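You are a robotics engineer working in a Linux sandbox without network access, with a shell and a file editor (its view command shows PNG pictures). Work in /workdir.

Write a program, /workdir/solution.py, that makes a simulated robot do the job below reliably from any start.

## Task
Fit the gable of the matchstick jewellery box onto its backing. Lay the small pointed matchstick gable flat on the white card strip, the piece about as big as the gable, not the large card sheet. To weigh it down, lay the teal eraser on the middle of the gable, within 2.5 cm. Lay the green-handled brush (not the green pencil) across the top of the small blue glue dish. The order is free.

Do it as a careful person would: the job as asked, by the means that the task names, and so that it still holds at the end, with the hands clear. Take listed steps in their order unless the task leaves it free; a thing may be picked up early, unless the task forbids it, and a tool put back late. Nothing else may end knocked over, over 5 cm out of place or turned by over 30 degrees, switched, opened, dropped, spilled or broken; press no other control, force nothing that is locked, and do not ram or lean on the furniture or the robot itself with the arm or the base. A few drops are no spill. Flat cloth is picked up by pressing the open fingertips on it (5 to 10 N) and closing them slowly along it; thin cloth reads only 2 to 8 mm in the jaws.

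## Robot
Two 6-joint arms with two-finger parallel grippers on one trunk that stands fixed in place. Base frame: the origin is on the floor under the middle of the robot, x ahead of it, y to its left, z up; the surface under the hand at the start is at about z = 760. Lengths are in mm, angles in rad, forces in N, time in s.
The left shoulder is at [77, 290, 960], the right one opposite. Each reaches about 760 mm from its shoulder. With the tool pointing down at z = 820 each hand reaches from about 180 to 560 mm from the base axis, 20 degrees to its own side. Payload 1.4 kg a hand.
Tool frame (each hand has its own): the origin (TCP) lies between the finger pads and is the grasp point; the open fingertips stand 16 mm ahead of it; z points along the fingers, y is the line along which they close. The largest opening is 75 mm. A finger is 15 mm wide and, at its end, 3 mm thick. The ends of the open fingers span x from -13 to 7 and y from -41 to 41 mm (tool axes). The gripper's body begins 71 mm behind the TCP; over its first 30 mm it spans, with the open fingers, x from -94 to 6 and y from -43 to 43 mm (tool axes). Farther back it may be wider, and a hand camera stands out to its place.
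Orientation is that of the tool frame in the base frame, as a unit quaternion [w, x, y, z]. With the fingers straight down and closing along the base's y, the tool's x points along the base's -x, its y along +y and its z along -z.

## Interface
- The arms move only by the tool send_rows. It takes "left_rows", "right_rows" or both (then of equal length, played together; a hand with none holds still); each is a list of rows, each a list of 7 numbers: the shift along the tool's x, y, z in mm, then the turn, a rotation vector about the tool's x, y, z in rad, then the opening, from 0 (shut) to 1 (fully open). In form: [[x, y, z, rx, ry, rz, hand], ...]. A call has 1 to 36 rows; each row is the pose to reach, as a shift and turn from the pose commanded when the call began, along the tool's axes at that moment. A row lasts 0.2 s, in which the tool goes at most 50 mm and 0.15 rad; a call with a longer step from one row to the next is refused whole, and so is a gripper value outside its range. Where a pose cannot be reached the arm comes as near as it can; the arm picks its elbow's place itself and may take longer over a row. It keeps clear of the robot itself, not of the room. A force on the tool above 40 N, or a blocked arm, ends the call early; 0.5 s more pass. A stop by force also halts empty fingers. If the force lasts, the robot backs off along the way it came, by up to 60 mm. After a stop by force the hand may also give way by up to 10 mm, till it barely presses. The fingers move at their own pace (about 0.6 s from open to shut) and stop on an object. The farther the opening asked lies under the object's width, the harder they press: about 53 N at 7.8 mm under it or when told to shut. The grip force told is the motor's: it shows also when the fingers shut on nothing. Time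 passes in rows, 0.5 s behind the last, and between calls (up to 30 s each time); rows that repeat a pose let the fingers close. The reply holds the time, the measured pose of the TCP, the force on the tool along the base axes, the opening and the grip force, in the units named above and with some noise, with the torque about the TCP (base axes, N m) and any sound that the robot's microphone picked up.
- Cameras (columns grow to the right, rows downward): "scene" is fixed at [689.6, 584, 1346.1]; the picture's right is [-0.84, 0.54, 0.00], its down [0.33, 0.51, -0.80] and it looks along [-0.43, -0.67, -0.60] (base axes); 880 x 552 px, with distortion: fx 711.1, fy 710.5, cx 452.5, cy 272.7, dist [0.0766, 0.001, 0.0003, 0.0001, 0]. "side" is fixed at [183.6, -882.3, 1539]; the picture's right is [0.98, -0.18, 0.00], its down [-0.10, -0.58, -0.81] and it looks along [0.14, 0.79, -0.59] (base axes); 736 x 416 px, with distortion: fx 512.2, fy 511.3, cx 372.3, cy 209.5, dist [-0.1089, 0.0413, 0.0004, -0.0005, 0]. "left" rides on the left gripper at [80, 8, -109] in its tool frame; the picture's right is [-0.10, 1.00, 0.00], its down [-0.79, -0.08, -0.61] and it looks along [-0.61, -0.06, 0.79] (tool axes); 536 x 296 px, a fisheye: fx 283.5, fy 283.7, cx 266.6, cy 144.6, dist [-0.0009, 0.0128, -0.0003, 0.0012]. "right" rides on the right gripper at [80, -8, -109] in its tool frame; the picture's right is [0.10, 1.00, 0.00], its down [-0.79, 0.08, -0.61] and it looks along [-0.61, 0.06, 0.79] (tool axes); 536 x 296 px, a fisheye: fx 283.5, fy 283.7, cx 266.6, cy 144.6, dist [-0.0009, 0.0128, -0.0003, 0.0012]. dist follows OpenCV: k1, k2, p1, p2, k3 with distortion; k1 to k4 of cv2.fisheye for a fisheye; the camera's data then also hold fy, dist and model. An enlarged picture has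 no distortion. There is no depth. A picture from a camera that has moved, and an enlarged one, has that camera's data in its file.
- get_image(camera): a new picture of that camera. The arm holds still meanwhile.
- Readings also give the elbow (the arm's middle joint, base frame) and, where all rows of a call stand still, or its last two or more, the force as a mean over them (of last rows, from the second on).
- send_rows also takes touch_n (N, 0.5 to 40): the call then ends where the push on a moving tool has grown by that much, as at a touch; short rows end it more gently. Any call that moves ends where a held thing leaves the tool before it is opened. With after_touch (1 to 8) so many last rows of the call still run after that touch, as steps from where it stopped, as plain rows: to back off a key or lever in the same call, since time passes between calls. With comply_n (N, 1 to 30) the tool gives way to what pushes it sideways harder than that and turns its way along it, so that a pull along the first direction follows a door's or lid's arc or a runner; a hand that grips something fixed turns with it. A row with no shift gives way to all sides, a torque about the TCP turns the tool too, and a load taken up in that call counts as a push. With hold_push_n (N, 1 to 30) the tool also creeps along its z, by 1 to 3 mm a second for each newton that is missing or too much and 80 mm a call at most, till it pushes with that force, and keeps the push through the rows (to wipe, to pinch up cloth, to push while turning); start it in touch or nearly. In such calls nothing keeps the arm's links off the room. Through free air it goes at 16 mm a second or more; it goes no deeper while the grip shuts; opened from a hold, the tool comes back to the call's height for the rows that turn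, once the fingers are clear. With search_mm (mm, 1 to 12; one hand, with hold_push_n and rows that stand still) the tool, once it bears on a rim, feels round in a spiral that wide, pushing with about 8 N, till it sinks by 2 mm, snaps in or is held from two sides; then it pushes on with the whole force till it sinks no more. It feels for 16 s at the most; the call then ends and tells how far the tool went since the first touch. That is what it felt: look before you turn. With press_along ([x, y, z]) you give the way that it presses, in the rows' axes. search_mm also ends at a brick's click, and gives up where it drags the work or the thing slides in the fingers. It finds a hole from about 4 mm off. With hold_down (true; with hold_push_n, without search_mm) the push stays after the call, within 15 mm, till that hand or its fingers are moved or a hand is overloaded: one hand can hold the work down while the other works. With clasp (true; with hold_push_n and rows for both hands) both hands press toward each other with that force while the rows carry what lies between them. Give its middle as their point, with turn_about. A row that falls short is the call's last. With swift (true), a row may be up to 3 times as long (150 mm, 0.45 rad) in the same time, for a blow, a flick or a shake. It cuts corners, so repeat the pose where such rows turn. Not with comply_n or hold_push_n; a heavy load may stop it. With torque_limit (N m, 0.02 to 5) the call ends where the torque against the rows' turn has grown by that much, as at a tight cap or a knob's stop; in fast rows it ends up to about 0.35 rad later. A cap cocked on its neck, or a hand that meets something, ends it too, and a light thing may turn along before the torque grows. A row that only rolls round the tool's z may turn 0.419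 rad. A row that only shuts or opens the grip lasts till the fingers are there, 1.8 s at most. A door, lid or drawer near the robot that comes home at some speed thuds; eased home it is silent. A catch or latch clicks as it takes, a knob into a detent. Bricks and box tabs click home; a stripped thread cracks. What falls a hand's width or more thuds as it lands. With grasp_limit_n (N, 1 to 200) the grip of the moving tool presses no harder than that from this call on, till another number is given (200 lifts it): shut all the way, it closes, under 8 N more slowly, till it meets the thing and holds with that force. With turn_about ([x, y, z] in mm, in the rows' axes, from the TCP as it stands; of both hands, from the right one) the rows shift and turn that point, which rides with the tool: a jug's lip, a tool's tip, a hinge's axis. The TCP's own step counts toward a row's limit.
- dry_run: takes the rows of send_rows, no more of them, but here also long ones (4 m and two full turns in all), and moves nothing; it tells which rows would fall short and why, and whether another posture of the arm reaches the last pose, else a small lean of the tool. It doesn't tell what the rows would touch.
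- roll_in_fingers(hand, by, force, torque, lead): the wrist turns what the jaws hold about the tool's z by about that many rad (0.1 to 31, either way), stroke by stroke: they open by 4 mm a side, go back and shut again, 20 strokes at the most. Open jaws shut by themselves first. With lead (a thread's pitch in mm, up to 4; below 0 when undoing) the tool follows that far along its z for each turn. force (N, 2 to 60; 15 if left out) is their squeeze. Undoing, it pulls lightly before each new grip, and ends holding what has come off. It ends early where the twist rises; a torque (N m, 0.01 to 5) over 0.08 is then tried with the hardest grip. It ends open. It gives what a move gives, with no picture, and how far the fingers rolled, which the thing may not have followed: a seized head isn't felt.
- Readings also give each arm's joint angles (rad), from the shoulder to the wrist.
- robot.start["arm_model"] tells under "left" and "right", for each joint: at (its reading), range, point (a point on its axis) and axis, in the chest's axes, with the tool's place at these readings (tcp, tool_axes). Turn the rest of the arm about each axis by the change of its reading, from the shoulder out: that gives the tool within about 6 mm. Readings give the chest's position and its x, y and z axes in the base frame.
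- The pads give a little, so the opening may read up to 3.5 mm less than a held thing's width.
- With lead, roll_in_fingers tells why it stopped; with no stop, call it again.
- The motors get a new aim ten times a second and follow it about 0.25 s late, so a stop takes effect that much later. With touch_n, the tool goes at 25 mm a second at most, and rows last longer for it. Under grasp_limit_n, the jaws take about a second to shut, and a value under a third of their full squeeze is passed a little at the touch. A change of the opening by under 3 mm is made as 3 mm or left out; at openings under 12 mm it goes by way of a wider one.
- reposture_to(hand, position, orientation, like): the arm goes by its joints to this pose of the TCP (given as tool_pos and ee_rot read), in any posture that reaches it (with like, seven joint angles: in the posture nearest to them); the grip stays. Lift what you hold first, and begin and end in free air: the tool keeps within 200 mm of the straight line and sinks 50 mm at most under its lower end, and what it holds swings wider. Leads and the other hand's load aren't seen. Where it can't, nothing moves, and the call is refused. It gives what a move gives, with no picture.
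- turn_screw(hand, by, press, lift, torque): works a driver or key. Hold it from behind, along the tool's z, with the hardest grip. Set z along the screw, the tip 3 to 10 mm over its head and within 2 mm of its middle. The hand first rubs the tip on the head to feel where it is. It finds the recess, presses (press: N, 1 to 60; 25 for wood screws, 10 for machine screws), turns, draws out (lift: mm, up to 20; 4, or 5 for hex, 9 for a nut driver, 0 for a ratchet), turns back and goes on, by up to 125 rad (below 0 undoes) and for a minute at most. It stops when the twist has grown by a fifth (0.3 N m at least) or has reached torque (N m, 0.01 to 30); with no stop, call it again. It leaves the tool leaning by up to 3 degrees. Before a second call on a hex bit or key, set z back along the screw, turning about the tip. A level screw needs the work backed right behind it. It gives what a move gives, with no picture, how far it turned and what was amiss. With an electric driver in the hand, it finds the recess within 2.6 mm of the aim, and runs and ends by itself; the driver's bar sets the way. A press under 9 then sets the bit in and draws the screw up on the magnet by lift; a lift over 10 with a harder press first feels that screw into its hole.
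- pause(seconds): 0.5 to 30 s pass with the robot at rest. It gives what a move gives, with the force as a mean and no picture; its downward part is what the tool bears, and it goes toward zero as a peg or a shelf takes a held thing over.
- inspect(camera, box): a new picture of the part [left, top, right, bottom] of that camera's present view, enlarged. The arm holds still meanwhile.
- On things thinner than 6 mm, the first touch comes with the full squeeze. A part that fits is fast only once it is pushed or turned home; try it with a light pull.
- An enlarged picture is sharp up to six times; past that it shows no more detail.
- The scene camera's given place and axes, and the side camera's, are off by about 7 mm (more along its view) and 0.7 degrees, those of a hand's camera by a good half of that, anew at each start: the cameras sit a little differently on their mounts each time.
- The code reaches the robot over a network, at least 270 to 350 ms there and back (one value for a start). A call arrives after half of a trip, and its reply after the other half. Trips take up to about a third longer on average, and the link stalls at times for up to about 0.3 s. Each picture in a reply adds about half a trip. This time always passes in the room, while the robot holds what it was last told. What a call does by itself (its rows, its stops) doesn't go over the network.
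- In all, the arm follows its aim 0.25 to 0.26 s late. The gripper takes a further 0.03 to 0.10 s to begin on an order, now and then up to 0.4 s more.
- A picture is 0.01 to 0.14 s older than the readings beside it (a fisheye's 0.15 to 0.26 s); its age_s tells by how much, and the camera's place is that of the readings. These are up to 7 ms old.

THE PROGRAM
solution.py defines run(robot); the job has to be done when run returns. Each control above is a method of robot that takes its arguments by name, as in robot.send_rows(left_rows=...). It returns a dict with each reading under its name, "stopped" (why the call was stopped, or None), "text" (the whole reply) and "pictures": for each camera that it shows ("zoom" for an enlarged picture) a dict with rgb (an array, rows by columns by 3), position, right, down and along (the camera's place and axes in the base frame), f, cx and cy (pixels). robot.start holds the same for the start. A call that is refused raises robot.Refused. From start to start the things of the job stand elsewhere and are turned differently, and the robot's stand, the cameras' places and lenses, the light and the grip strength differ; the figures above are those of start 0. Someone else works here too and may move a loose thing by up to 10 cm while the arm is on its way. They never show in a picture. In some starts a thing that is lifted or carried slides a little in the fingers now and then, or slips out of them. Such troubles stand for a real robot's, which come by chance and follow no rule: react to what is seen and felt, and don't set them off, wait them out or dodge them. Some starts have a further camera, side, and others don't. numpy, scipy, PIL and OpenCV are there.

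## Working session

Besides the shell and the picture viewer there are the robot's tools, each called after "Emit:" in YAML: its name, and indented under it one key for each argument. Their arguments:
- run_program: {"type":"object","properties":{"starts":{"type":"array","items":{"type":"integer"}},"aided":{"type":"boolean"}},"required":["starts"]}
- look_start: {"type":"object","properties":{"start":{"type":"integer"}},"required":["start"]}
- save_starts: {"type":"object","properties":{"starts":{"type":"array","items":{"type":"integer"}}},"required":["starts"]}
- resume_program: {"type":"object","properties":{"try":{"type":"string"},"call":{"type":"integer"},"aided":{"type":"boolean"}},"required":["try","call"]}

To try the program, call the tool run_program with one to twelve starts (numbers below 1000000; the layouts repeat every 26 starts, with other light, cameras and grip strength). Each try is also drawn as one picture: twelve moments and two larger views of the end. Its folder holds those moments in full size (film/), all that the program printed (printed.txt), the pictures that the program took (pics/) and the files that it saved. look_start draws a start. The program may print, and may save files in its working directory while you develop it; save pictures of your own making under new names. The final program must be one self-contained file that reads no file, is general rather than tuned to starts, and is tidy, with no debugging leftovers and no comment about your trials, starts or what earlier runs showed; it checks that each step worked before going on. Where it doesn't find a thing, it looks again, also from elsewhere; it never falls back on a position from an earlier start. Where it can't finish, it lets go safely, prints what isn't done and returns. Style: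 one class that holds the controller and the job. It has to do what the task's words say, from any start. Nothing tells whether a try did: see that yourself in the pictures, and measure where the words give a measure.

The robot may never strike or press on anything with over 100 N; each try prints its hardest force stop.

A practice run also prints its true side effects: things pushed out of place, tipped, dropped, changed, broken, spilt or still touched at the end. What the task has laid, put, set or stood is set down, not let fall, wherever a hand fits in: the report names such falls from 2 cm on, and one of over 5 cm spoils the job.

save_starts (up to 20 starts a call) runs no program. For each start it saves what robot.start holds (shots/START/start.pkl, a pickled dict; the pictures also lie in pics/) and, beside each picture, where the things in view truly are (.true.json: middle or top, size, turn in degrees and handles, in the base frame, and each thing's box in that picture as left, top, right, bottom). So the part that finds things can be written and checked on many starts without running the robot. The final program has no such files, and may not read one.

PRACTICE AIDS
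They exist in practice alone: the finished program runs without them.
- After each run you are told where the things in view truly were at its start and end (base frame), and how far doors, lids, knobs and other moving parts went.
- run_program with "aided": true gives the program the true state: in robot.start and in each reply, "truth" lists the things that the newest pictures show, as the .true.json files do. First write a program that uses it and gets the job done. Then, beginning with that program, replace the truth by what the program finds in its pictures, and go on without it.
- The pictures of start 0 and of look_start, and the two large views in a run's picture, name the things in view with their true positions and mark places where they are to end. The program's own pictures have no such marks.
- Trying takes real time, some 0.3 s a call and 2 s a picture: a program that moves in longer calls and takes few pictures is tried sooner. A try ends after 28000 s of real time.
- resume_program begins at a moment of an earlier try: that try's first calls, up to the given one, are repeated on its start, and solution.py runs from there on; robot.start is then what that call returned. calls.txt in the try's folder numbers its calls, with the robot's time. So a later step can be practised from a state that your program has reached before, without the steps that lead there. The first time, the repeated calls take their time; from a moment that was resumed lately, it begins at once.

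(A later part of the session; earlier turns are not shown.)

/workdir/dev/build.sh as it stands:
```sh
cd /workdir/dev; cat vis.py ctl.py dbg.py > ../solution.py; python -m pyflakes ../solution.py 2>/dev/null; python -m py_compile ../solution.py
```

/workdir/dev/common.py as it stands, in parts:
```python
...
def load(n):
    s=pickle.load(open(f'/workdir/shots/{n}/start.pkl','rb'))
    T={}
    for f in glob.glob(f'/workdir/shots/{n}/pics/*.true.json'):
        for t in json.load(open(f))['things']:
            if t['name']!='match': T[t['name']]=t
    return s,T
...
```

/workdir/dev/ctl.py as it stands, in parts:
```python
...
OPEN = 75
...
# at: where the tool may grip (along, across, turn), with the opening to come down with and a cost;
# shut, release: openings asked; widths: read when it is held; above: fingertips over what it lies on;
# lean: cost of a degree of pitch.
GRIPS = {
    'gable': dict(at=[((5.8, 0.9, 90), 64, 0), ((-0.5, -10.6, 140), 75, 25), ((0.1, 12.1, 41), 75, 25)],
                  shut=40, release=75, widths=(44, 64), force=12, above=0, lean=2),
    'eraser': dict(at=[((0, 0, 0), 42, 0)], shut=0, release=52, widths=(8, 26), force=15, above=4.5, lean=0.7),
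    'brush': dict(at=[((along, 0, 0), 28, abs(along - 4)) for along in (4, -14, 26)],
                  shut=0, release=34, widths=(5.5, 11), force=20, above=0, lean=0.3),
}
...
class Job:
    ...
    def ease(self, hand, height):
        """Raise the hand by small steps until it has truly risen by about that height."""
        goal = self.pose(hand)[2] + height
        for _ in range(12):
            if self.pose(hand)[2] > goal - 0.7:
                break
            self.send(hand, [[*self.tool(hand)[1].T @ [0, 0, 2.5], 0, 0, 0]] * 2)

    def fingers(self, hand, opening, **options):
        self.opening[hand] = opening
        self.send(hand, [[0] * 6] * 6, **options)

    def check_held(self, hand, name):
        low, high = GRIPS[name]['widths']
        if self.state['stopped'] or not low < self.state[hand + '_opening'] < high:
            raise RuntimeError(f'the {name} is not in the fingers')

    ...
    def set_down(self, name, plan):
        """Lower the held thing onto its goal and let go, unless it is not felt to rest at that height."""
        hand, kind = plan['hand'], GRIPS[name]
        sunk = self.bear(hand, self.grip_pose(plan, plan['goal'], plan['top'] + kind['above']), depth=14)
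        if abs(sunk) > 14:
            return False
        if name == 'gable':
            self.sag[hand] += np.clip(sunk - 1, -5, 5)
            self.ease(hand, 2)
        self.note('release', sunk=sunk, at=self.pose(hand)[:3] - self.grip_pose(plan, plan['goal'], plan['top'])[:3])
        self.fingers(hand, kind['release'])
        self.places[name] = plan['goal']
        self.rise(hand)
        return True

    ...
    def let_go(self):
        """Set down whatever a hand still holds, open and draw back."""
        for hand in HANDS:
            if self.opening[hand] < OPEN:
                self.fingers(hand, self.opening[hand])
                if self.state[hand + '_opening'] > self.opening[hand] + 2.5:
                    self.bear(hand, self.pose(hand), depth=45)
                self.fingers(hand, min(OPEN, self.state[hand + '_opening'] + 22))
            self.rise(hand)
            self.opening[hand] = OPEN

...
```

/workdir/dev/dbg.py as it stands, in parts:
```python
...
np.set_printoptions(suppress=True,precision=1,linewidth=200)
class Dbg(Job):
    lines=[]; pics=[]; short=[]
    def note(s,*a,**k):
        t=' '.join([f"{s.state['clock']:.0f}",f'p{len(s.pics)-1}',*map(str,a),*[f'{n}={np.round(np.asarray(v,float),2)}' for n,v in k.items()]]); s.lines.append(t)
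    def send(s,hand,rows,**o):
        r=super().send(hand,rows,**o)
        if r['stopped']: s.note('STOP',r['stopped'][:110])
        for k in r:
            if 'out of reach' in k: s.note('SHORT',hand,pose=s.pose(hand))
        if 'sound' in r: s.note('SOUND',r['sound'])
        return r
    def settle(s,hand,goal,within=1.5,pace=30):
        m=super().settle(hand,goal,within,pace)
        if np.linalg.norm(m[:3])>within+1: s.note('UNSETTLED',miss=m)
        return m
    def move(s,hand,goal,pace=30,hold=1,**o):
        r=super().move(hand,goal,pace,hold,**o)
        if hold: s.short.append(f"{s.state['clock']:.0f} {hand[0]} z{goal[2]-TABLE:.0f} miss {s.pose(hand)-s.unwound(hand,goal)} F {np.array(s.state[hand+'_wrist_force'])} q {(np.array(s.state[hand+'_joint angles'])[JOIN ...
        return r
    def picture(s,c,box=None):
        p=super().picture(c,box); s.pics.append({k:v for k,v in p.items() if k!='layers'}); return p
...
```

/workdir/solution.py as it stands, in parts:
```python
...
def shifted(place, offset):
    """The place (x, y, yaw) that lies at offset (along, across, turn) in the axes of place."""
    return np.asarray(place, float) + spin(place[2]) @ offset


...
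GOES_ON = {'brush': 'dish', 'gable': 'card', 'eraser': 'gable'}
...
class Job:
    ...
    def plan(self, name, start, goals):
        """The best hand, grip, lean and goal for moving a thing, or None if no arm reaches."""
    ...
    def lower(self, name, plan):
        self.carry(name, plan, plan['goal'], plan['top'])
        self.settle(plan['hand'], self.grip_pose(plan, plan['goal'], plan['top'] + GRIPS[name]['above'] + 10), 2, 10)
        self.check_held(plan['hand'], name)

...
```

```bash
cd /workdir/dev; grep "eraser\|grip \|STOP\|UNSET\|release\|DRY\|SOUND" ../runs/021_start68/notes.txt | sed 's/ top=.*//' | cut -c1-130 | head -40
```

```text
221 p8 find eraser score=0.71 place=[419. 283. 257.]
265 p17 plan eraser left grip=[  0.   0. 180.] opening=42.0 pitch=0.0 cost=2.1 goal=[398.  138.5 547. ]
272 p20 spot eraser 130 score=0.76 by=[-8.3 -4.   0. ]
279 p21 spot eraser 25 score=0.55 by=[-4.  -0.4 -8. ]
285 p22 spot eraser 15 score=0.58 by=[0.4 1.8 2. ]
308 p22 grip opening=11.2 sunk=0.57 z=7.73
308 p22 DRY left hand would fall short: row 4, 5, 6, 7, 8 (row 4: joint 4 at its end (1 is at the shoulder); short by 7.0 mm and 0
335 p22 PRINT eraser: the eraser stood on its narrow side
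347 p23 find eraser score=0.85 place=[411. 280. 251.]
347 p23 plan eraser left grip=[  0.   0. 180.] opening=42.0 pitch=0.0 cost=1.94 goal=[394.2 140.2 186.5]
352 p24 spot eraser 130 score=0.9 by=[-9.2 -1.   1. ]
361 p25 spot eraser 25 score=0.89 by=[-0.5  1.4  0. ]
363 p26 spot eraser 15 score=0.89 by=[ 0.  0. -1.]
383 p26 grip opening=21.6 sunk=1.0 z=5.01
392 p26 STOP stopped in row 11 (left hand): the held thing left the tool; the commanded pose is now the measured one
392 p26 PRINT eraser: the eraser is not in the fingers
392 p26 STOP stopped in row 1 (left hand): the held thing left the tool; the commanded pose is now the measured one
401 p27 find eraser score=0.79 place=[417. 138. 186.]
404 p28 spot eraser 45 score=0.86 by=[ 2.9 -1.3 -3. ]
404 p28 check eraser offset=[  0.8  19.8 -91.5]
404 p28 plan eraser left grip=[  0.   0. 180.] opening=42.0 pitch=0.0 cost=0.04 goal=[394.2 138.2 184.5]
406 p29 spot eraser 130 score=0.82 by=[-1.1 -1.9  3. ]
411 p30 spot eraser 25 score=0.86 by=[ 3.1  1.2 -1. ]
413 p31 spot eraser 15 score=0.85 by=[-1.   0.1 -2. ]
435 p31 grip opening=21.6 sunk=1.0 z=0.71
438 p32 held eraser score=0.76 by=[-5.6 -1.1 -1. ]
444 p33 held eraser score=0.7 by=[1. 0. 0.]
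451 p33 release sunk=5.8 at=[ 0.7  0.2 -1.1]
458 p34 spot eraser 45 score=0.89 by=[-0.1  6.  -2. ]
458 p34 check eraser offset=[ -3.    1.4 -91. ]
473 p36 spot eraser 45 score=0.83 by=[1.  0.  1.5]
475 p37 spot eraser 45 score=0.88 by=[ 0.  0. -1.]
475 p37 check eraser offset=[ -3.    0.4 -90.5]
479 p37 PRINT Done: the eraser on the gable.
```

View /workdir/runs/021_start68/film.png

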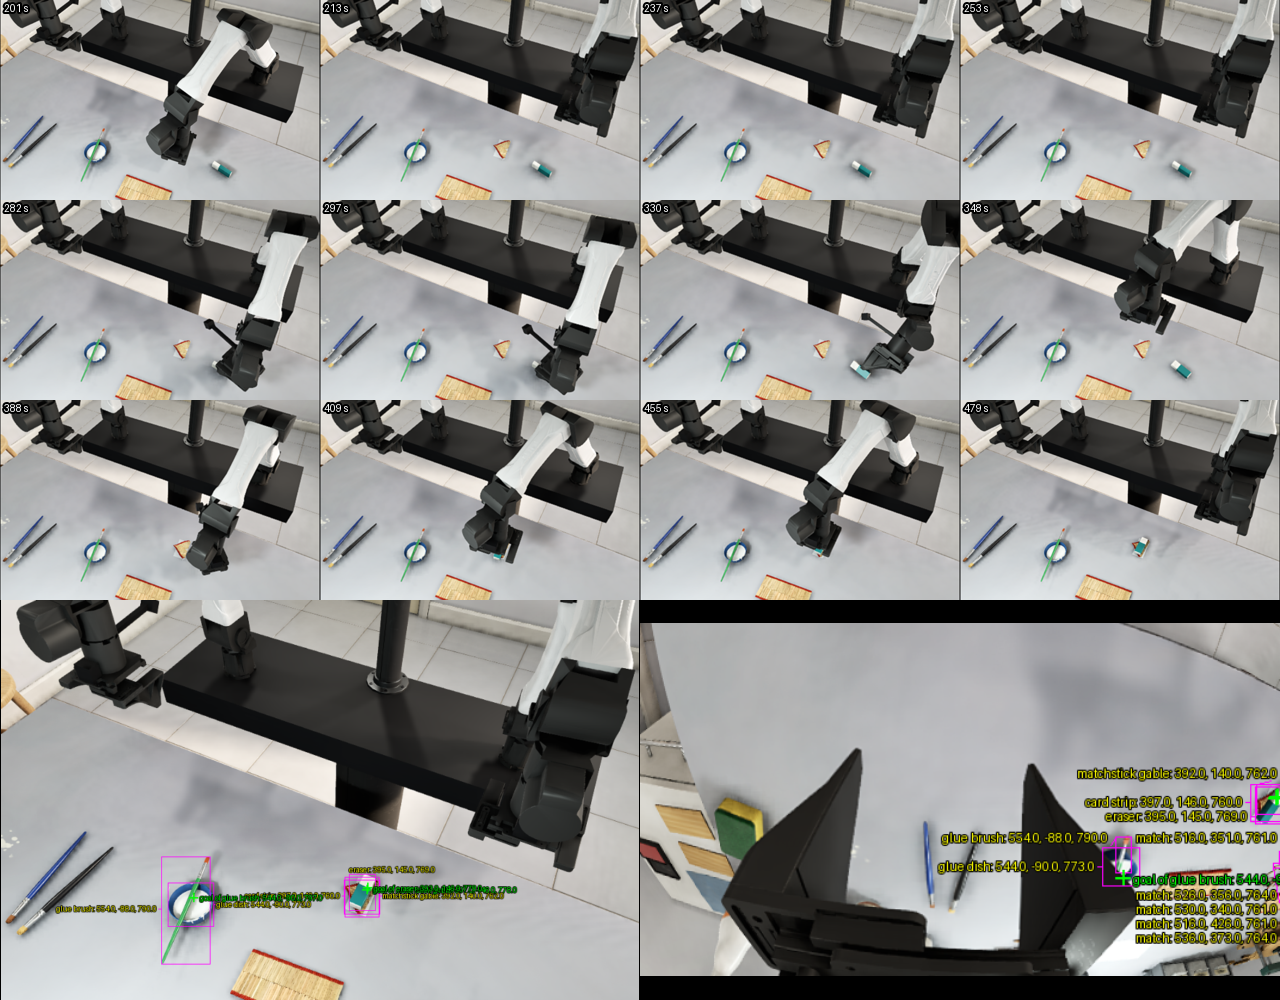

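```bash
cd /workdir/dev; python - <<'E'
d=open('dbg.py').read()
if 'FAULT' not in d:
    d=d.replace("class Dbg(Job):\n","""FAULT=''
class Dbg(Job):
    hit=set()
    def pick(s,name,plan):
        super().pick(name,plan)
        if FAULT=='goal' and plan['final'] and name not in s.hit and name!='eraser':
            s.hit.add(name); d=np.array([-45,-65 if name=='gable' else 65,0]); u=GOES_ON[name]
            s.places[u]=s.places[u]+d; plan['goal']=plan['goal']+d; s.note('FAULT',name)
    def set_down(s,name,plan):
        if FAULT=='lay' and name not in s.hit:
            s.hit.add(name); plan['goal']=shifted(plan['goal'],{'brush':[55,0,0],'gable':[0,28,20],'eraser':[0,24,0]}[name]); s.lower(name,plan); s.note('FAULT',name)
        return super().set_down(name,plan)
""")
d=d.replace("FAULT=''","FAULT='goal'")
open('dbg.py','w').write(d)
E
sh build.sh; grep -n "^FAULT" ../solution.py
```

```text
979:FAULT='goal'
```

Emit:
run_program:
  starts: [0,11]

```text
start 0: the program ran to its end; ended at 287 s after 206 calls; force stops 0; side effects: none; picture: runs/022_start0/film.png
truly, at the start (base frame, mm): matchstick gable middle [337.0, -10.0, 762.0], turned 124.0 degrees; card strip middle [400.0, 100.0, 760.0], its own corners [[364.0, 114.0, 760.0], [368.0, 77.0, 760.0], [436.0, 85.0, 760.0], [432.0, 122.0, 760.0]], 100% lying open; eraser middle [403.0, 249.0, 766.0], turned -90.0 degrees; glue brush middle [341.0, -133.0, 764.0], turned 137.0 degrees; glue dish middle [496.0, -140.0, 773.0], turned 27.0 degrees; varnish brush middle [602.0, -344.0, 766.0], turned -4.0 degrees; match middle [516.0, 301.0, 761.0], turned -66.0 degrees; match middle [530.0, 290.0, 761.0], turned -71.0 degrees; match middle [526.0, 306.0, 764.0], turned 33.0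 degrees; long matchstick panel middle [588.0, 62.0, 763.0], turned -90.0 degrees; match middle [556.0, 274.0, 761.0], turned -43.0 degrees; match middle [536.0, 318.0, 761.0], turned 113.0 degrees; match middle [521.0, 336.0, 761.0], turned -92.0 degrees; match middle [536.0, 323.0, 764.0], turned 7.0 degrees; paint brush middle [596.0, -393.0, 765.0], turned 7.0 degrees; match middle [574.0, 290.0, 761.0], turned 106.0 degrees
truly, at the end (base frame, mm): matchstick gable middle [404.0, 101.0, 762.0], turned 83.0 degrees; card strip middle [403.0, 98.0, 760.0], its own corners [[367.0, 113.0, 760.0], [371.0, 76.0, 760.0], [439.0, 83.0, 760.0], [435.0, 120.0, 760.0]], 100% lying open; eraser middle [401.0, 96.0, 769.0], turned -172.0 degrees; glue brush middle [499.0, -144.0, 790.0], turned 105.0 degrees; glue dish middle [496.0, -140.0, 773.0], turned 27.0 degrees; match middle [516.0, 376.0, 761.0], turned -88.0 degrees; match middle [516.0, 301.0, 761.0], turned -66.0 degrees; match middle [521.0, 336.0, 761.0], turned -92.0 degrees; match middle [526.0, 306.0, 764.0], turned 33.0 degrees; match middle [533.0, 351.0, 761.0], turned -79.0 degrees; match middle [530.0, 290.0, 761.0], turned -71.0 degrees; match middle [536.0, 323.0, 764.0], turned 7.0 degrees; match middle [536.0, 365.0, 764.0], turned 65.0 degrees; match middle [535.0, 374.0, 764.0], turned 64.0 degrees; match middle [536.0, 318.0, 761.0], turned 113.0 degrees; match middle [544.0, 377.0, 761.0], turned 94.0 degrees
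truly, parts that move: blue matchbox tray slides from 0 (shut) to 40 (open) mm: 0 at the start, 0 to 0 on the way, 0 at the end; green matchbox tray slides from 0 (shut) to 40 (open) mm: 0 at the start, 0 to 0 on the way, 0 at the end; purple matchbox tray slides from 0 (shut) to 40 (open) mm: 0 at the start, 0 to 0 on the way, 0 at the end; tweezer leg turns from 0 (shut) to 4 (open) degrees: -0 at the start, -0 to -0 on the way, -0 at the end

start 11: the program ran to its end; ended at 391 s after 246 calls; force stops 0; side effects: none; picture: runs/022_start11/film.png
truly, at the start (base frame, mm): matchstick gable middle [277.0, -36.0, 762.0], turned -28.0 degrees; card strip middle [400.0, 100.0, 760.0], its own corners [[364.0, 114.0, 760.0], [368.0, 78.0, 760.0], [436.0, 86.0, 760.0], [432.0, 122.0, 760.0]], 100% lying open; eraser middle [455.0, 109.0, 766.0], turned -90.0 degrees; glue brush middle [323.0, -160.0, 764.0], turned 145.0 degrees; glue dish middle [519.0, -123.0, 773.0], turned 123.0 degrees; match middle [516.0, 301.0, 761.0], turned -66.0 degrees; match middle [530.0, 290.0, 761.0], turned -71.0 degrees; match middle [526.0, 306.0, 764.0], turned 33.0 degrees; match middle [556.0, 274.0, 761.0], turned -43.0 degrees; long matchstick panel middle [588.0, 62.0, 763.0], turned -90.0 degrees; match middle [536.0, 319.0, 761.0], turned 113.0 degrees; match middle [536.0, 323.0, 764.0], turned 7.0 degrees; match middle [521.0, 336.0, 761.0], turned -92.0 degrees; match middle [574.0, 290.0, 761.0], turned 106.0 degrees; match middle [587.0, 274.0, 761.0], turned -114.0 degrees; match middle [578.0, 297.0, 764.0], turned 84.0 degrees
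truly, at the end (base frame, mm): matchstick gable middle [403.0, 102.0, 762.0], turned 85.0 degrees; card strip middle [407.0, 100.0, 760.0], its own corners [[377.0, 124.0, 760.0], [371.0, 87.0, 760.0], [438.0, 76.0, 760.0], [444.0, 113.0, 760.0]], 100% lying open; eraser middle [402.0, 101.0, 769.0], turned 8.0 degrees; glue brush middle [518.0, -127.0, 790.0], turned 87.0 degrees; glue dish middle [519.0, -123.0, 773.0], turned 123.0 degrees; match middle [516.0, 376.0, 761.0], turned -88.0 degrees; match middle [516.0, 301.0, 761.0], turned -66.0 degrees; match middle [521.0, 336.0, 761.0], turned -92.0 degrees; match middle [526.0, 306.0, 764.0], turned 33.0 degrees; match middle [533.0, 351.0, 761.0], turned -79.0 degrees; match middle [536.0, 323.0, 764.0], turned 7.0 degrees; match middle [536.0, 365.0, 764.0], turned 65.0 degrees; match middle [530.0, 290.0, 761.0], turned -71.0 degrees; match middle [535.0, 374.0, 764.0], turned 65.0 degrees; match middle [536.0, 319.0, 761.0], turned 113.0 degrees; match middle [544.0, 377.0, 761.0], turned 94.0 degrees
brush: the brush is no longer under the hand
```

```bash
cd /workdir/dev; grep "card\|gable\|eraser\|bear\|grip \|release\|STOP\|FAULT" ../runs/022_start11/notes.txt | awk '$1>100' | sed 's/ top=.*//' | cut -c1-120 | head -70
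```

```text
115 p23 bear before=2.31 now=[-0.1 -0.3 -2.8 -0.1] force=4.1
117 p23 bear before=-2.78 now=[ 0.1  0.4 -3.3  0.1] force=5.2
118 p23 release sunk=3.28 at=[ 0.1  0.6 -3. ]
133 p24 plan gable left grip=[  5.8   0.9 270. ] opening=64.0 pitch=0.0 cost=3.25 goal=[393.3  88.5  96. ]
138 p25 spot gable 130 score=0.89 by=[-11.6  -7.7  -3.6]
145 p27 spot gable 25 score=0.91 by=[-0.4  1.4  0. ]
152 p29 spot gable 15 score=0.91 by=[0.5 1.7 0. ]
157 p29 bear before=6.6 now=[-1.   1.9 -0.4  0.1] force=3.4
159 p29 bear before=-0.4 now=[-1.3  1.7 -0.7  0.1] force=6.1
163 p29 grip opening=49.6 sunk=0.7 z=-1.2
163 p29 FAULT gable
179 p30 held gable score=0.91 by=[-0.7 -1.4  0. ]
179 p30 spot card 25 score=0.33 by=[-15.8  31.3  24. ]
179 p30 spot card 130 score=0.5 by=[17.2 58.5 26. ]
179 p31 find card score=0.75 place=[411.  98.   6.]
179 p32 find card score=0.58 place=[ 268. -167.   90.]
199 p32 bear before=2.1 now=[-0.5 -0.3 -1.3 -0.2] force=5.7
201 p32 bear before=-1.3 now=[-0.3 -0.1 -1.4 -0.2] force=6.3
210 p32 release sunk=1.4 at=[-1.7  4.4  0.8]
220 p33 find card score=0.74 place=[411.  98.   6.]
220 p34 find card score=0.59 place=[ 268. -165.   90.]
224 p35 find card score=0.95 place=[401.  99.   6.]
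224 p35 plan gable left grip=[  5.8   0.9 270. ] opening=64.0 pitch=0.0 cost=3.39 goal=[401.3  96.5  96. ]
228 p36 spot gable 130 score=0.9 by=[-0.9  2.9  0.9]
235 p38 spot gable 25 score=0.9 by=[-0.4  1.4  0. ]
241 p40 spot gable 15 score=0.91 by=[-0.9  1.3  0. ]
246 p40 bear before=5.43 now=[-0.6  1.8 -1.   0.1] force=6.0
248 p40 bear before=-0.97 now=[-1.4  1.3 -1.  -0. ] force=5.5
252 p40 grip opening=49.7 sunk=0.97 z=-1.46
266 p41 held gable score=0.91 by=[-1.1 -0.4  0. ]
266 p41 spot card 25 score=0.88 by=[-1.3  1.6  0. ]
274 p42 held gable score=0.91 by=[ 0.5 -0.6  1. ]
274 p42 spot card 15 score=0.81 by=[-1.5 -0.3  1. ]
278 p42 bear before=1.9 now=[ 1.2 -0.1 -1.1 -0.2] force=6.4
280 p42 bear before=-1.1 now=[ 1.  -0.1 -1.1 -0.2] force=6.0
289 p42 release sunk=1.1 at=[-2.2  1.   0.6]
295 p43 spot gable 45 score=0.89 by=[ 3.  -0.3 -1. ]
295 p43 spot card 45 score=0.76 by=[  6.3   1.8 -16. ]
295 p43 check gable offset=[ -4.   -2.1 104. ]
295 p43 plan eraser left grip=[0. 0. 0.] opening=42.0 pitch=0.0 cost=2.82 goal=[399.8 101.  365. ]
299 p44 spot eraser 130 score=0.86 by=[-6.2 -9.9 -2. ]
309 p45 spot eraser 25 score=0.83 by=[-1.  1.  0.]
311 p46 spot eraser 15 score=0.82 by=[-1. -0.  0.]
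316 p46 bear before=3.3 now=[ 0.4 -0.3 -3.5 -0.1] force=3.4
318 p46 bear before=-3.5 now=[-0.1 -1.1 -4.1 -0.2] force=6.6
334 p46 grip opening=21.4 sunk=4.1 z=0.91
348 p47 held eraser score=0.67 by=[ 8.  -0.7 -1. ]
348 p47 spot gable 25 score=0.85 by=[0. 0. 1.]
354 p48 held eraser score=0.71 by=[-1.   0.1  0. ]
354 p48 spot gable 15 score=0.61 by=[-0.4  0.6  1. ]
359 p48 bear before=2.7 now=[ 0.3 -0.7  1.6  0.1] force=4.7
361 p48 bear before=1.6 now=[ 0.3 -0.8  1.6  0.1] force=5.0
362 p48 release sunk=-1.6 at=[ 0.3 -0.8  6.2]
370 p49 spot eraser 45 score=0.87 by=[ 1.8 -1.7  0. ]
370 p49 spot gable 45 score=0.57 by=[-1.6 -0.8 -1. ]
370 p49 check eraser offset=[  0.3  -1.5 -90. ]
384 p51 spot eraser 45 score=0.83 by=[0.1 1.  0. ]
384 p51 spot gable 45 score=0.57 by=[ 1.  -0.1  0. ]
384 p51 spot card 45 score=0.65 by=[ 4.4 -2.3 -1. ]
384 p51 check gable offset=[ -7.7  -0.8 106. ]
387 p52 spot eraser 45 score=0.87 by=[0. 0. 1.]
387 p52 spot gable 45 score=0.56 by=[-1.   0.1  0. ]
387 p52 check eraser offset=[  1.3  -1.6 -89. ]
390 p52 PRINT Done: the gable on the card.
390 p52 PRINT Done: the eraser on the gable.
```

```bash
cd /workdir/runs; for d in 01[0-7]_start* 022*; do [ -f $d/notes.txt ] && echo "$d $(grep -B3 'check gable' $d/notes.txt | grep -m1 'release' | sed 's/.*release//') $(grep -m1 'spot card 45' $d/notes.txt | sed 's/.*score/score/')"; done | cut -c1-120
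```

```text
010_start0  
011_start11  score=0.46 by=[ 3.6 21.7 -3. ]
012_start12  score=0.76 by=[-2.6 -5.6 -2. ]
012_start13  score=0.75 by=[ 1.5 -0.2 -1. ]
012_start17  
012_start3  score=0.8 by=[ 1.3 -1.6  0. ]
014_start12  sunk=0.7 z=0.8 score=0.78 by=[-3.7 -0.8 -2. ]
014_start14  score=0.81 by=[-0.8  4.7 -2. ]
014_start17  sunk=3.6 z=0.51 score=0.82 by=[1.6 1.3 0. ]
014_start23  sunk=4.29 z=1.49 score=0.81 by=[-2.3  7.7  0. ]
015_start53  sunk=3.81 at=[-2.6  1.8  0.8] score=0.82 by=[0.1 1.  1. ]
015_start54  sunk=3.8 at=[-1.6  0.7  0.4] score=0.8 by=[2.1 1.9 2. ]
015_start56  score=0.81 by=[1.6 1.4 1. ]
015_start57  sunk=5.2 at=[-4.3  2.2  0.8] score=0.82 by=[-0.5  7.7 -3. ]
015_start58  sunk=2.4 at=[-5.   0.9  1.1] score=0.78 by=[-0.9  1.1  0. ]
015_start59  score=0.8 by=[ 1.5 -1.5  0. ]
015_start60  sunk=5.2 at=[-2.4  1.2  0.6] score=0.75 by=[-1.2  2.2 -1. ]
015_start61  sunk=4.8 at=[-2.9  0.8  0.6] score=0.78 by=[-1.7  4.4  0. ]
015_start62  score=0.82 by=[-7.1  3.9 -4. ]
015_start67  sunk=3.79 at=[-3.8  1.2  1.2] score=0.76 by=[0.1 0.5 0. ]
016_start53  sunk=4.0 at=[-2.9  1.4  0.6] score=0.82 by=[0.2 1.5 1. ]
016_start58  sunk=2.2 at=[-4.9  2.1  1.8] score=0.8 by=[0.1 0.5 0. ]
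016_start68  sunk=3.79 at=[-5.   1.8  0.9] score=0.83 by=[-0.1 -7.   2. ]
016_start70  sunk=2.9 at=[-0.5  0.3  0.8] score=0.81 by=[ 1.5 -5.2  1. ]
016_start71  sunk=2.3 at=[ 1.8 -1.3  0.7] score=0.8 by=[-4.7 -1.5 -6. ]
016_start72  sunk=2.0 at=[-2.4  0.9  1.1] score=0.8 by=[-3.  -4.2  1. ]
017_start68  sunk=3.4 at=[-3.9  1.3  1. ] score=0.75 by=[-0.1 -0.5  1. ]
017_start70  sunk=3.3 at=[ 1.4 -1.   0.7] score=0.84 by=[ 0.9 -4.7 -1. ]
017_start72  sunk=0.5 at=[-2.9  1.5  0.7] score=0.71 by=[-1.5  0.2  0. ]
017_start73  score=0.78 by=[ 1.4 -0.6  0. ]
017_start74  sunk=2.9 at=[-0.2  0.4  0.6] score=0.77 by=[ 4.2 11.1  5. ]
017_start76  sunk=2.3 at=[-3.5  1.9  1.2] score=0.8 by=[ 2.5 -0.7  0. ]
022_start0  sunk=8.4 at=[ 0.7 -0.8 -1.5] score=0.76 by=[ 2.9 -1.1  0. ]
022_start11  sunk=1.1 at=[-2.2  1.   0.6] score=0.76 by=[  6.3   1.8 -16. ]
```

```bash
cd /workdir/dev; awk '$2>270 && $2<293' ../runs/022_start11/calls.txt | tr '\n' ';'; cat > exp.py <<'E'
import numpy as np
def run(robot):
    def show(tag,r):
        t=robot.get_image(camera='scene')
        out=[]
        for th in t['truth']:
            n=th.get('name','')
            if 'gable' in n or 'strip' in n: out.append((n[:5],np.round(th['middle'],1).tolist(),th.get('turn',th.get('turned'))))
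        print(tag,np.round(t['left_tool_pos'],1),round(t['left_opening'],1),round(t['left_wrist_force'][2],1),*out)
        return t
    t=show('start',robot.start)
    print([th for th in t['truth'] if 'strip' in th.get('name','')][:1] or t['truth'][:1])
    o=40/75
    for i in range(2): show('push',robot.send_rows(left_rows=[[0,0,0,0,0,0,o]]*4,hold_push_n=4))
    show('back',robot.send_rows(left_rows=[[0,0,-4,0,0,0,o]]*2))
    for i in range(4): show('ease',robot.send_rows(left_rows=[[0,0,-2.5,0,0,0,o]]*2))
    show('open',robot.send_rows(left_rows=[[0,0,0,0,0,0,1]]*6))
    show('rise',robot.send_rows(left_rows=[[0,0,-25,0,0,0,1],[0,0,-50,0,0,0,1]]))
E
cp exp.py ../solution.py
```

```text
172 271.0 s send_rows;173 272.2 s send_rows;174 273.5 s send_rows;175 274.0 s get_image;176 276.3 s send_rows;177 277.9 s send_rows;178 279.6 s send_rows;179 281.1 s send_rows;180 282.4 s send_rows;181 283.7 s send_rows;182 285.0 s send_rows;183 286.3 s send_rows;184 287.6 s send_rows;185 288.9 s send_rows;186 291.2 s send_rows;187 292.9 s send_rows;
```

Emit:
resume_program:
  try: "022_start11"
  call: 176
  aided: true

```text
start 11: the program crashed; ended at 277 s after 1 calls; force stops 0; side effects: gable is still touched; picture: runs/023_start11/film.png
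truly, at the start (base frame, mm): matchstick gable middle [277.0, -36.0, 762.0], turned -28.0 degrees; card strip middle [400.0, 100.0, 760.0], its own corners [[364.0, 114.0, 760.0], [368.0, 78.0, 760.0], [436.0, 86.0, 760.0], [432.0, 122.0, 760.0]], 100% lying open; eraser middle [455.0, 109.0, 766.0], turned -90.0 degrees; glue brush middle [323.0, -160.0, 764.0], turned 145.0 degrees; glue dish middle [519.0, -123.0, 773.0], turned 123.0 degrees; match middle [516.0, 301.0, 761.0], turned -66.0 degrees; match middle [530.0, 290.0, 761.0], turned -71.0 degrees; match middle [526.0, 306.0, 764.0], turned 33.0 degrees; match middle [556.0, 274.0, 761.0], turned -43.0 degrees; long matchstick panel middle [588.0, 62.0, 763.0], turned -90.0 degrees; match middle [536.0, 319.0, 761.0], turned 113.0 degrees; match middle [536.0, 323.0, 764.0], turned 7.0 degrees; match middle [521.0, 336.0, 761.0], turned -92.0 degrees; match middle [574.0, 290.0, 761.0], turned 106.0 degrees; match middle [587.0, 274.0, 761.0], turned -114.0 degrees; match middle [578.0, 297.0, 764.0], turned 84.0 degrees
truly, at the end (base frame, mm): matchstick gable middle [406.0, 102.0, 764.0], turned 84.0 degrees; card strip middle [400.0, 100.0, 760.0], its own corners [[364.0, 114.0, 760.0], [368.0, 78.0, 760.0], [436.0, 86.0, 760.0], [432.0, 122.0, 760.0]], 100% lying open; eraser middle [455.0, 109.0, 766.0], turned -90.0 degrees; glue brush middle [518.0, -127.0, 790.0], turned 87.0 degrees; glue dish middle [519.0, -123.0, 773.0], turned 123.0 degrees; long matchstick panel middle [588.0, 62.0, 763.0], turned -90.0 degrees; match middle [530.0, 290.0, 761.0], turned -71.0 degrees; match middle [516.0, 301.0, 761.0], turned -66.0 degrees; match middle [556.0, 274.0, 761.0], turned -43.0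 degrees; match middle [526.0, 306.0, 764.0], turned 33.0 degrees; match middle [587.0, 274.0, 761.0], turned -114.0 degrees; match middle [536.0, 319.0, 761.0], turned 113.0 degrees; match middle [574.0, 290.0, 761.0], turned 106.0 degrees; match middle [536.0, 323.0, 764.0], turned 7.0 degrees; match middle [521.0, 336.0, 761.0], turned -92.0 degrees; match middle [578.0, 297.0, 764.0], turned 84.0 degrees
Traceback (most recent call last):
  File "solution.py", line 11, in run
    t=show('start',robot.start)
  File "solution.py", line 8, in show
    if 'gable' in n or 'strip' in n: out.append((n[:5],np.round(th['middle'],1).tolist(),th.get('turn',th.get('turned'))))
                                                                ~~^^^^^^^^^^
KeyError: 'middle'
```

```bash
cd /workdir/dev; python - <<'E'
import json
t=json.load(open('/workdir/shots/68/pics/000_scene.true.json'))
t=t if isinstance(t,list) else t.get('things',t)
print(str(t)[:900])
E
```

```text
[{'name': 'matchstick gable', 'centre': [289.0, 61.0, 762.0], 'size': [56.0, 72.0, 3.0], 'yaw': -127.0, 'tilt': 0, 'foot_top_z': [760.0, 763.0], 'box': [455, 307, 501, 343]}, {'name': 'card strip', 'centre': [400.0, 150.0, 760.0], 'corners': [[436.0, 135.0, 760.0], [432.0, 172.0, 760.0], [364.0, 164.0, 760.0], [369.0, 127.0, 760.0]], 'top_z': 760.0, 'own_corners': [[364.0, 164.0, 760.0], [369.0, 127.0, 760.0], [436.0, 135.0, 760.0], [432.0, 172.0, 760.0]], 'lies_open': 1.0, 'box': [477, 384, 522, 440]}, {'name': 'eraser', 'centre': [433.0, 310.0, 766.0], 'size': [62.0, 22.0, 12.0], 'yaw': -90.0, 'tilt': 0, 'foot_top_z': [760.0, 772.0], 'box': [590, 469, 651, 513]}, {'name': 'glue brush', 'centre': [341.0, -64.0, 764.0], 'size': [190.0, 8.0, 8.0], 'yaw': -158.0, 'tilt': 0, 'foot_top_z': [760.0, 768.0], 'box': [360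, 261, 385, 373]}, {'name': 'glue dish', 'centre': [544.0, -90.0, 773.0], 's
```

```bash
cd /workdir/dev; cat > exp.py <<'E'
import numpy as np
def run(robot):
    def show(tag,r):
        t=robot.get_image(camera='scene')
        out=[]
        for th in t['truth']:
            n=th.get('name','')
            if 'gable' in n: out.append(('G',th['centre'],th['yaw'],th['tilt']))
            if 'strip' in n: out.append(('C',th['centre'],th['own_corners'][0][:2],th['own_corners'][2][:2]))
        print(tag,np.round(t['left_tool_pos'],1),round(t['left_opening'],1),round(t['left_wrist_force'][2],1),str(out).replace('.0',''))
    o=40/75
    for i in range(2): show('push',robot.send_rows(left_rows=[[0,0,0,0,0,0,o]]*4,hold_push_n=4))
    show('back',robot.send_rows(left_rows=[[0,0,-4,0,0,0,o]]*2))
    for i in range(5): show('ease',robot.send_rows(left_rows=[[0,0,-2.5,0,0,0,o]]*2))
    show('open',robot.send_rows(left_rows=[[0,0,0,0,0,0,1]]*6))
    show('rise',robot.send_rows(left_rows=[[0,0,-25,0,0,0,1],[0,0,-50,0,0,0,1]]))
E
cp exp.py ../solution.py
```

```text
(no output)
```

Emit:
resume_program:
  try: "022_start11"
  call: 176
  aided: true

```text
start 11: the program crashed; ended at 279 s after 2 calls; force stops 0; side effects: gable is still touched; card is still touched; picture: runs/024_start11/film.png
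truly, at the start (base frame, mm): matchstick gable middle [277.0, -36.0, 762.0], turned -28.0 degrees; card strip middle [400.0, 100.0, 760.0], its own corners [[364.0, 114.0, 760.0], [368.0, 78.0, 760.0], [436.0, 86.0, 760.0], [432.0, 122.0, 760.0]], 100% lying open; eraser middle [455.0, 109.0, 766.0], turned -90.0 degrees; glue brush middle [323.0, -160.0, 764.0], turned 145.0 degrees; glue dish middle [519.0, -123.0, 773.0], turned 123.0 degrees; match middle [516.0, 301.0, 761.0], turned -66.0 degrees; match middle [530.0, 290.0, 761.0], turned -71.0 degrees; match middle [526.0, 306.0, 764.0], turned 33.0 degrees; match middle [556.0, 274.0, 761.0], turned -43.0 degrees; long matchstick panel middle [588.0, 62.0, 763.0], turned -90.0 degrees; match middle [536.0, 319.0, 761.0], turned 113.0 degrees; match middle [536.0, 323.0, 764.0], turned 7.0 degrees; match middle [521.0, 336.0, 761.0], turned -92.0 degrees; match middle [574.0, 290.0, 761.0], turned 106.0 degrees; match middle [587.0, 274.0, 761.0], turned -114.0 degrees; match middle [578.0, 297.0, 764.0], turned 84.0 degrees
truly, at the end (base frame, mm): matchstick gable middle [406.0, 102.0, 762.0], turned 84.0 degrees; card strip middle [401.0, 100.0, 760.0], its own corners [[365.0, 115.0, 760.0], [369.0, 78.0, 760.0], [437.0, 84.0, 760.0], [433.0, 121.0, 760.0]], 100% lying open; eraser middle [455.0, 109.0, 766.0], turned -90.0 degrees; glue brush middle [518.0, -127.0, 790.0], turned 87.0 degrees; glue dish middle [519.0, -123.0, 773.0], turned 123.0 degrees; long matchstick panel middle [588.0, 62.0, 763.0], turned -90.0 degrees; match middle [530.0, 290.0, 761.0], turned -71.0 degrees; match middle [516.0, 301.0, 761.0], turned -66.0 degrees; match middle [556.0, 274.0, 761.0], turned -43.0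 degrees; match middle [526.0, 306.0, 764.0], turned 33.0 degrees; match middle [587.0, 274.0, 761.0], turned -114.0 degrees; match middle [536.0, 319.0, 761.0], turned 113.0 degrees; match middle [574.0, 290.0, 761.0], turned 106.0 degrees; match middle [536.0, 323.0, 764.0], turned 7.0 degrees; match middle [521.0, 336.0, 761.0], turned -92.0 degrees; match middle [578.0, 297.0, 764.0], turned 84.0 degrees
Traceback (most recent call last):
  File "solution.py", line 12, in run
    for i in range(2): show('push',robot.send_rows(left_rows=[[0,0,0,0,0,0,o]]*4,hold_push_n=4))
                       ~~~~^^^^^^^^^^^^^^^^^^^^^^^^^^^^^^^^^^^^^^^^^^^^^^^^^^^^^^^^^^^^^^^^^^^^^
  File "solution.py", line 10, in show
    print(tag,np.round(t['left_tool_pos'],1),round(t['left_opening'],1),round(t['left_wrist_force'][2],1),str(out).replace('.0',''))
                       ~^^^^^^^^^^^^^^^^^
KeyError: 'left_tool_pos'
```

```bash
cd /workdir/dev; sed -i "s/np.round(t\['left_tool_pos'\],1),round(t\['left_opening'\],1),round(t\['left_wrist_force'\]\[2\],1)/np.round(r['left_tool_pos'],1),round(r['left_opening'],1),round(r['left_wrist_force'][2],1)/; s/camera='scene'/camera='left'/" exp.py; cp exp.py ../solution.py; grep print exp.py
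```

```text
        print(tag,np.round(r['left_tool_pos'],1),round(r['left_opening'],1),round(r['left_wrist_force'][2],1),str(out).replace('.0',''))
```

Emit:
resume_program:
  try: "022_start11"
  call: 176
  aided: true

```text
start 11: the program ran to its end; ended at 297 s after 20 calls; force stops 0; side effects: none; picture: runs/025_start11/film.png
truly, at the start (base frame, mm): matchstick gable middle [277.0, -36.0, 762.0], turned -28.0 degrees; card strip middle [400.0, 100.0, 760.0], its own corners [[364.0, 114.0, 760.0], [368.0, 78.0, 760.0], [436.0, 86.0, 760.0], [432.0, 122.0, 760.0]], 100% lying open; eraser middle [455.0, 109.0, 766.0], turned -90.0 degrees; glue brush middle [323.0, -160.0, 764.0], turned 145.0 degrees; glue dish middle [519.0, -123.0, 773.0], turned 123.0 degrees; match middle [516.0, 301.0, 761.0], turned -66.0 degrees; match middle [530.0, 290.0, 761.0], turned -71.0 degrees; match middle [526.0, 306.0, 764.0], turned 33.0 degrees; match middle [556.0, 274.0, 761.0], turned -43.0 degrees; long matchstick panel middle [588.0, 62.0, 763.0], turned -90.0 degrees; match middle [536.0, 319.0, 761.0], turned 113.0 degrees; match middle [536.0, 323.0, 764.0], turned 7.0 degrees; match middle [521.0, 336.0, 761.0], turned -92.0 degrees; match middle [574.0, 290.0, 761.0], turned 106.0 degrees; match middle [587.0, 274.0, 761.0], turned -114.0 degrees; match middle [578.0, 297.0, 764.0], turned 84.0 degrees
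truly, at the end (base frame, mm): matchstick gable middle [404.0, 103.0, 762.0], turned 84.0 degrees; card strip middle [406.0, 102.0, 760.0], its own corners [[376.0, 127.0, 760.0], [369.0, 91.0, 760.0], [436.0, 78.0, 760.0], [443.0, 114.0, 760.0]], 100% lying open; eraser middle [455.0, 109.0, 766.0], turned -90.0 degrees; glue brush middle [518.0, -127.0, 790.0], turned 87.0 degrees; glue dish middle [519.0, -123.0, 773.0], turned 123.0 degrees; long matchstick panel middle [588.0, 62.0, 763.0], turned -90.0 degrees; match middle [530.0, 290.0, 761.0], turned -71.0 degrees; match middle [516.0, 301.0, 761.0], turned -66.0 degrees; match middle [556.0, 274.0, 761.0], turned -43.0 degrees; match middle [526.0, 306.0, 764.0], turned 33.0 degrees; match middle [587.0, 274.0, 761.0], turned -114.0 degrees; match middle [536.0, 319.0, 761.0], turned 113.0 degrees; match middle [574.0, 290.0, 761.0], turned 106.0 degrees; match middle [536.0, 323.0, 764.0], turned 7.0 degrees; match middle [521.0, 336.0, 761.0], turned -92.0 degrees; match middle [578.0, 297.0, 764.0], turned 84.0 degrees
push [399.3 104.1 777.5] 49.7 5.5 [('G', [406, 102, 762], 84, 0), ('C', [401, 100, 760], [365, 115], [437, 84])]
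push [399.3 104.1 777.5] 49.7 6.0 [('G', [406, 102, 762], 84, 0), ('C', [401, 100, 760], [365, 115], [437, 84])]
back [399.4 104.3 777.7] 49.7 4.4 [('G', [406, 102, 762], 84, 0), ('C', [401, 100, 760], [365, 115], [437, 84])]
ease [399.3 104.2 777.8] 49.7 3.3 [('G', [406, 102, 762], 84, 0), ('C', [401, 100, 760], [365, 115], [437, 84])]
ease [399.3 104.5 777.9] 49.7 2.3 [('G', [406, 102, 762], 84, 0), ('C', [401, 100, 760], [365, 115], [437, 84])]
ease [399.  104.3 778. ] 49.7 1.0 [('G', [406, 102, 762], 84, 0), ('C', [401, 100, 760], [365, 115], [436, 84])]
ease [398.7 104.8 778.4] 49.7 0.1 [('G', [405, 102, 762], 84, 0), ('C', [403, 101, 760], [371, 122], [436, 80])]
ease [397.  105.7 778.8] 49.7 0.3 [('G', [404, 103, 762], 84, 1), ('C', [406, 102, 760], [376, 127], [436, 78])]
open [396.9 105.5 778.9] 74.7 -0.9 [('G', [404, 103, 762], 84, 0), ('C', [406, 102, 760], [376, 127], [436, 78])]
rise [396.4 107.2 824. ] 74.7 -3.6 [('G', [404, 103, 762], 84, 0), ('C', [406, 102, 760], [376, 127], [436, 78])]
```

```bash
cd /workdir/dev; sed -i "/show('ease'/d; s/show('open',robot.send_rows(left_rows=\[\[0,0,0,0,0,0,1\]\]/show('open',robot.send_rows(left_rows=[[0,0,0,0,0,0,62\/75]]/; s/\[\[0,0,-25,0,0,0,1\],\[0,0,-50,0,0,0,1\]\]/[[0,0,-25,0,0,0,62\/75],[0,0,-50,0,0,0,62\/75]]/" exp.py; cp exp.py ../solution.py; tail -4 exp.py
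```

```text
    for i in range(2): show('push',robot.send_rows(left_rows=[[0,0,0,0,0,0,o]]*4,hold_push_n=4))
    show('back',robot.send_rows(left_rows=[[0,0,-4,0,0,0,o]]*2))
    show('open',robot.send_rows(left_rows=[[0,0,0,0,0,0,62/75]]*6))
    show('rise',robot.send_rows(left_rows=[[0,0,-25,0,0,0,62/75],[0,0,-50,0,0,0,62/75]]))
```

Emit:
resume_program:
  try: "022_start11"
  call: 176
  aided: true

```text
start 11: the program ran to its end; ended at 288 s after 10 calls; force stops 0; side effects: none; picture: runs/026_start11/film.png
truly, at the start (base frame, mm): matchstick gable middle [277.0, -36.0, 762.0], turned -28.0 degrees; card strip middle [400.0, 100.0, 760.0], its own corners [[364.0, 114.0, 760.0], [368.0, 78.0, 760.0], [436.0, 86.0, 760.0], [432.0, 122.0, 760.0]], 100% lying open; eraser middle [455.0, 109.0, 766.0], turned -90.0 degrees; glue brush middle [323.0, -160.0, 764.0], turned 145.0 degrees; glue dish middle [519.0, -123.0, 773.0], turned 123.0 degrees; match middle [516.0, 301.0, 761.0], turned -66.0 degrees; match middle [530.0, 290.0, 761.0], turned -71.0 degrees; match middle [526.0, 306.0, 764.0], turned 33.0 degrees; match middle [556.0, 274.0, 761.0], turned -43.0 degrees; long matchstick panel middle [588.0, 62.0, 763.0], turned -90.0 degrees; match middle [536.0, 319.0, 761.0], turned 113.0 degrees; match middle [536.0, 323.0, 764.0], turned 7.0 degrees; match middle [521.0, 336.0, 761.0], turned -92.0 degrees; match middle [574.0, 290.0, 761.0], turned 106.0 degrees; match middle [587.0, 274.0, 761.0], turned -114.0 degrees; match middle [578.0, 297.0, 764.0], turned 84.0 degrees
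truly, at the end (base frame, mm): matchstick gable middle [405.0, 103.0, 762.0], turned 84.0 degrees; card strip middle [400.0, 101.0, 760.0], its own corners [[364.0, 115.0, 760.0], [369.0, 78.0, 760.0], [436.0, 86.0, 760.0], [432.0, 123.0, 760.0]], 100% lying open; eraser middle [455.0, 109.0, 766.0], turned -90.0 degrees; glue brush middle [518.0, -127.0, 790.0], turned 87.0 degrees; glue dish middle [519.0, -123.0, 773.0], turned 123.0 degrees; long matchstick panel middle [588.0, 62.0, 763.0], turned -90.0 degrees; match middle [530.0, 290.0, 761.0], turned -71.0 degrees; match middle [516.0, 301.0, 761.0], turned -66.0 degrees; match middle [556.0, 274.0, 761.0], turned -43.0 degrees; match middle [526.0, 306.0, 764.0], turned 33.0 degrees; match middle [587.0, 274.0, 761.0], turned -114.0 degrees; match middle [536.0, 319.0, 761.0], turned 113.0 degrees; match middle [574.0, 290.0, 761.0], turned 106.0 degrees; match middle [536.0, 323.0, 764.0], turned 7.0 degrees; match middle [521.0, 336.0, 761.0], turned -92.0 degrees; match middle [578.0, 297.0, 764.0], turned 84.0 degrees
push [399.3 104.1 777.5] 49.7 5.5 [('G', [406, 102, 762], 84, 0), ('C', [401, 100, 760], [365, 115], [437, 84])]
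push [399.3 104.1 777.5] 49.7 6.0 [('G', [406, 102, 762], 84, 0), ('C', [401, 100, 760], [365, 115], [437, 84])]
back [399.4 104.2 777.6] 49.7 4.8 [('G', [406, 102, 762], 84, 0), ('C', [401, 100, 760], [365, 115], [437, 84])]
open [399.1 106.1 777.9] 61.6 3.7 [('G', [405, 103, 762], 84, 0), ('C', [400, 101, 760], [364, 115], [436, 86])]
rise [397.5 109.2 811.2] 61.7 -2.6 [('G', [405, 103, 762], 84, 0), ('C', [400, 101, 760], [364, 115], [436, 86])]
```

```bash
cd /workdir/dev; python - <<'E'
c=open('ctl.py').read()
def rep(a,b):
    global c
    if a in c: c=c.replace(a,b)
    else: print('missing',a)
rep("shut=40, release=75,","shut=40, release=14,")
rep("shut=0, release=52,","shut=0, release=30,")
rep("shut=0, release=34,","shut=0, release=27,")
rep("""            self.sag[hand] += np.clip(sunk - 1, -5, 5)
            self.ease(hand, 2)
""","""            self.sag[hand] += np.clip(sunk - 1, -5, 5)
""")
rep("        self.fingers(hand, kind['release'])\n","        self.release(hand, kind['release'])\n")
rep("self.fingers(hand, min(OPEN, self.state[hand + '_opening'] + 22))","self.release(hand, 22)")
rep("    def check_held(self","""    def release(self, hand, room):
        self.fingers(hand, min(OPEN, self.state[hand + '_opening'] + room))

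    def check_held(self""")
rep("# shut, release: openings asked; widths: read when it is held; above: fingertips over what it lies on;\n# lean: cost of a degree of pitch.",
    "# shut: opening asked; release: how much wider it opens; widths: read when the thing is held;\n# above: fingertips over what it lies on; lean: cost of a degree of pitch.")
open('ctl.py','w').write(c)
E
sed -i "s/^FAULT='goal'/FAULT='lay'/" dbg.py; sh build.sh; grep -n "^FAULT" ../solution.py; grep -n "release" ctl.py | cut -c1-130
```

```text
981:FAULT='lay'
36:# shut: opening asked; release: how much wider it opens; widths: read when the thing is held;
40:                  shut=40, release=14, widths=(44, 64), force=12, above=0, lean=2),
41:    'eraser': dict(at=[((0, 0, 0), 42, 0)], shut=0, release=30, widths=(8, 26), force=15, above=4.5, lean=0.7),
43:                  shut=0, release=27, widths=(5.5, 11), force=20, above=0, lean=0.3),
477:    def release(self, hand, room):
637:        self.note('release', sunk=sunk, at=self.pose(hand)[:3] - self.grip_pose(plan, plan['goal'], plan['top'])[:3])
638:        self.release(hand, kind['release'])
669:                self.release(hand, 22)
```

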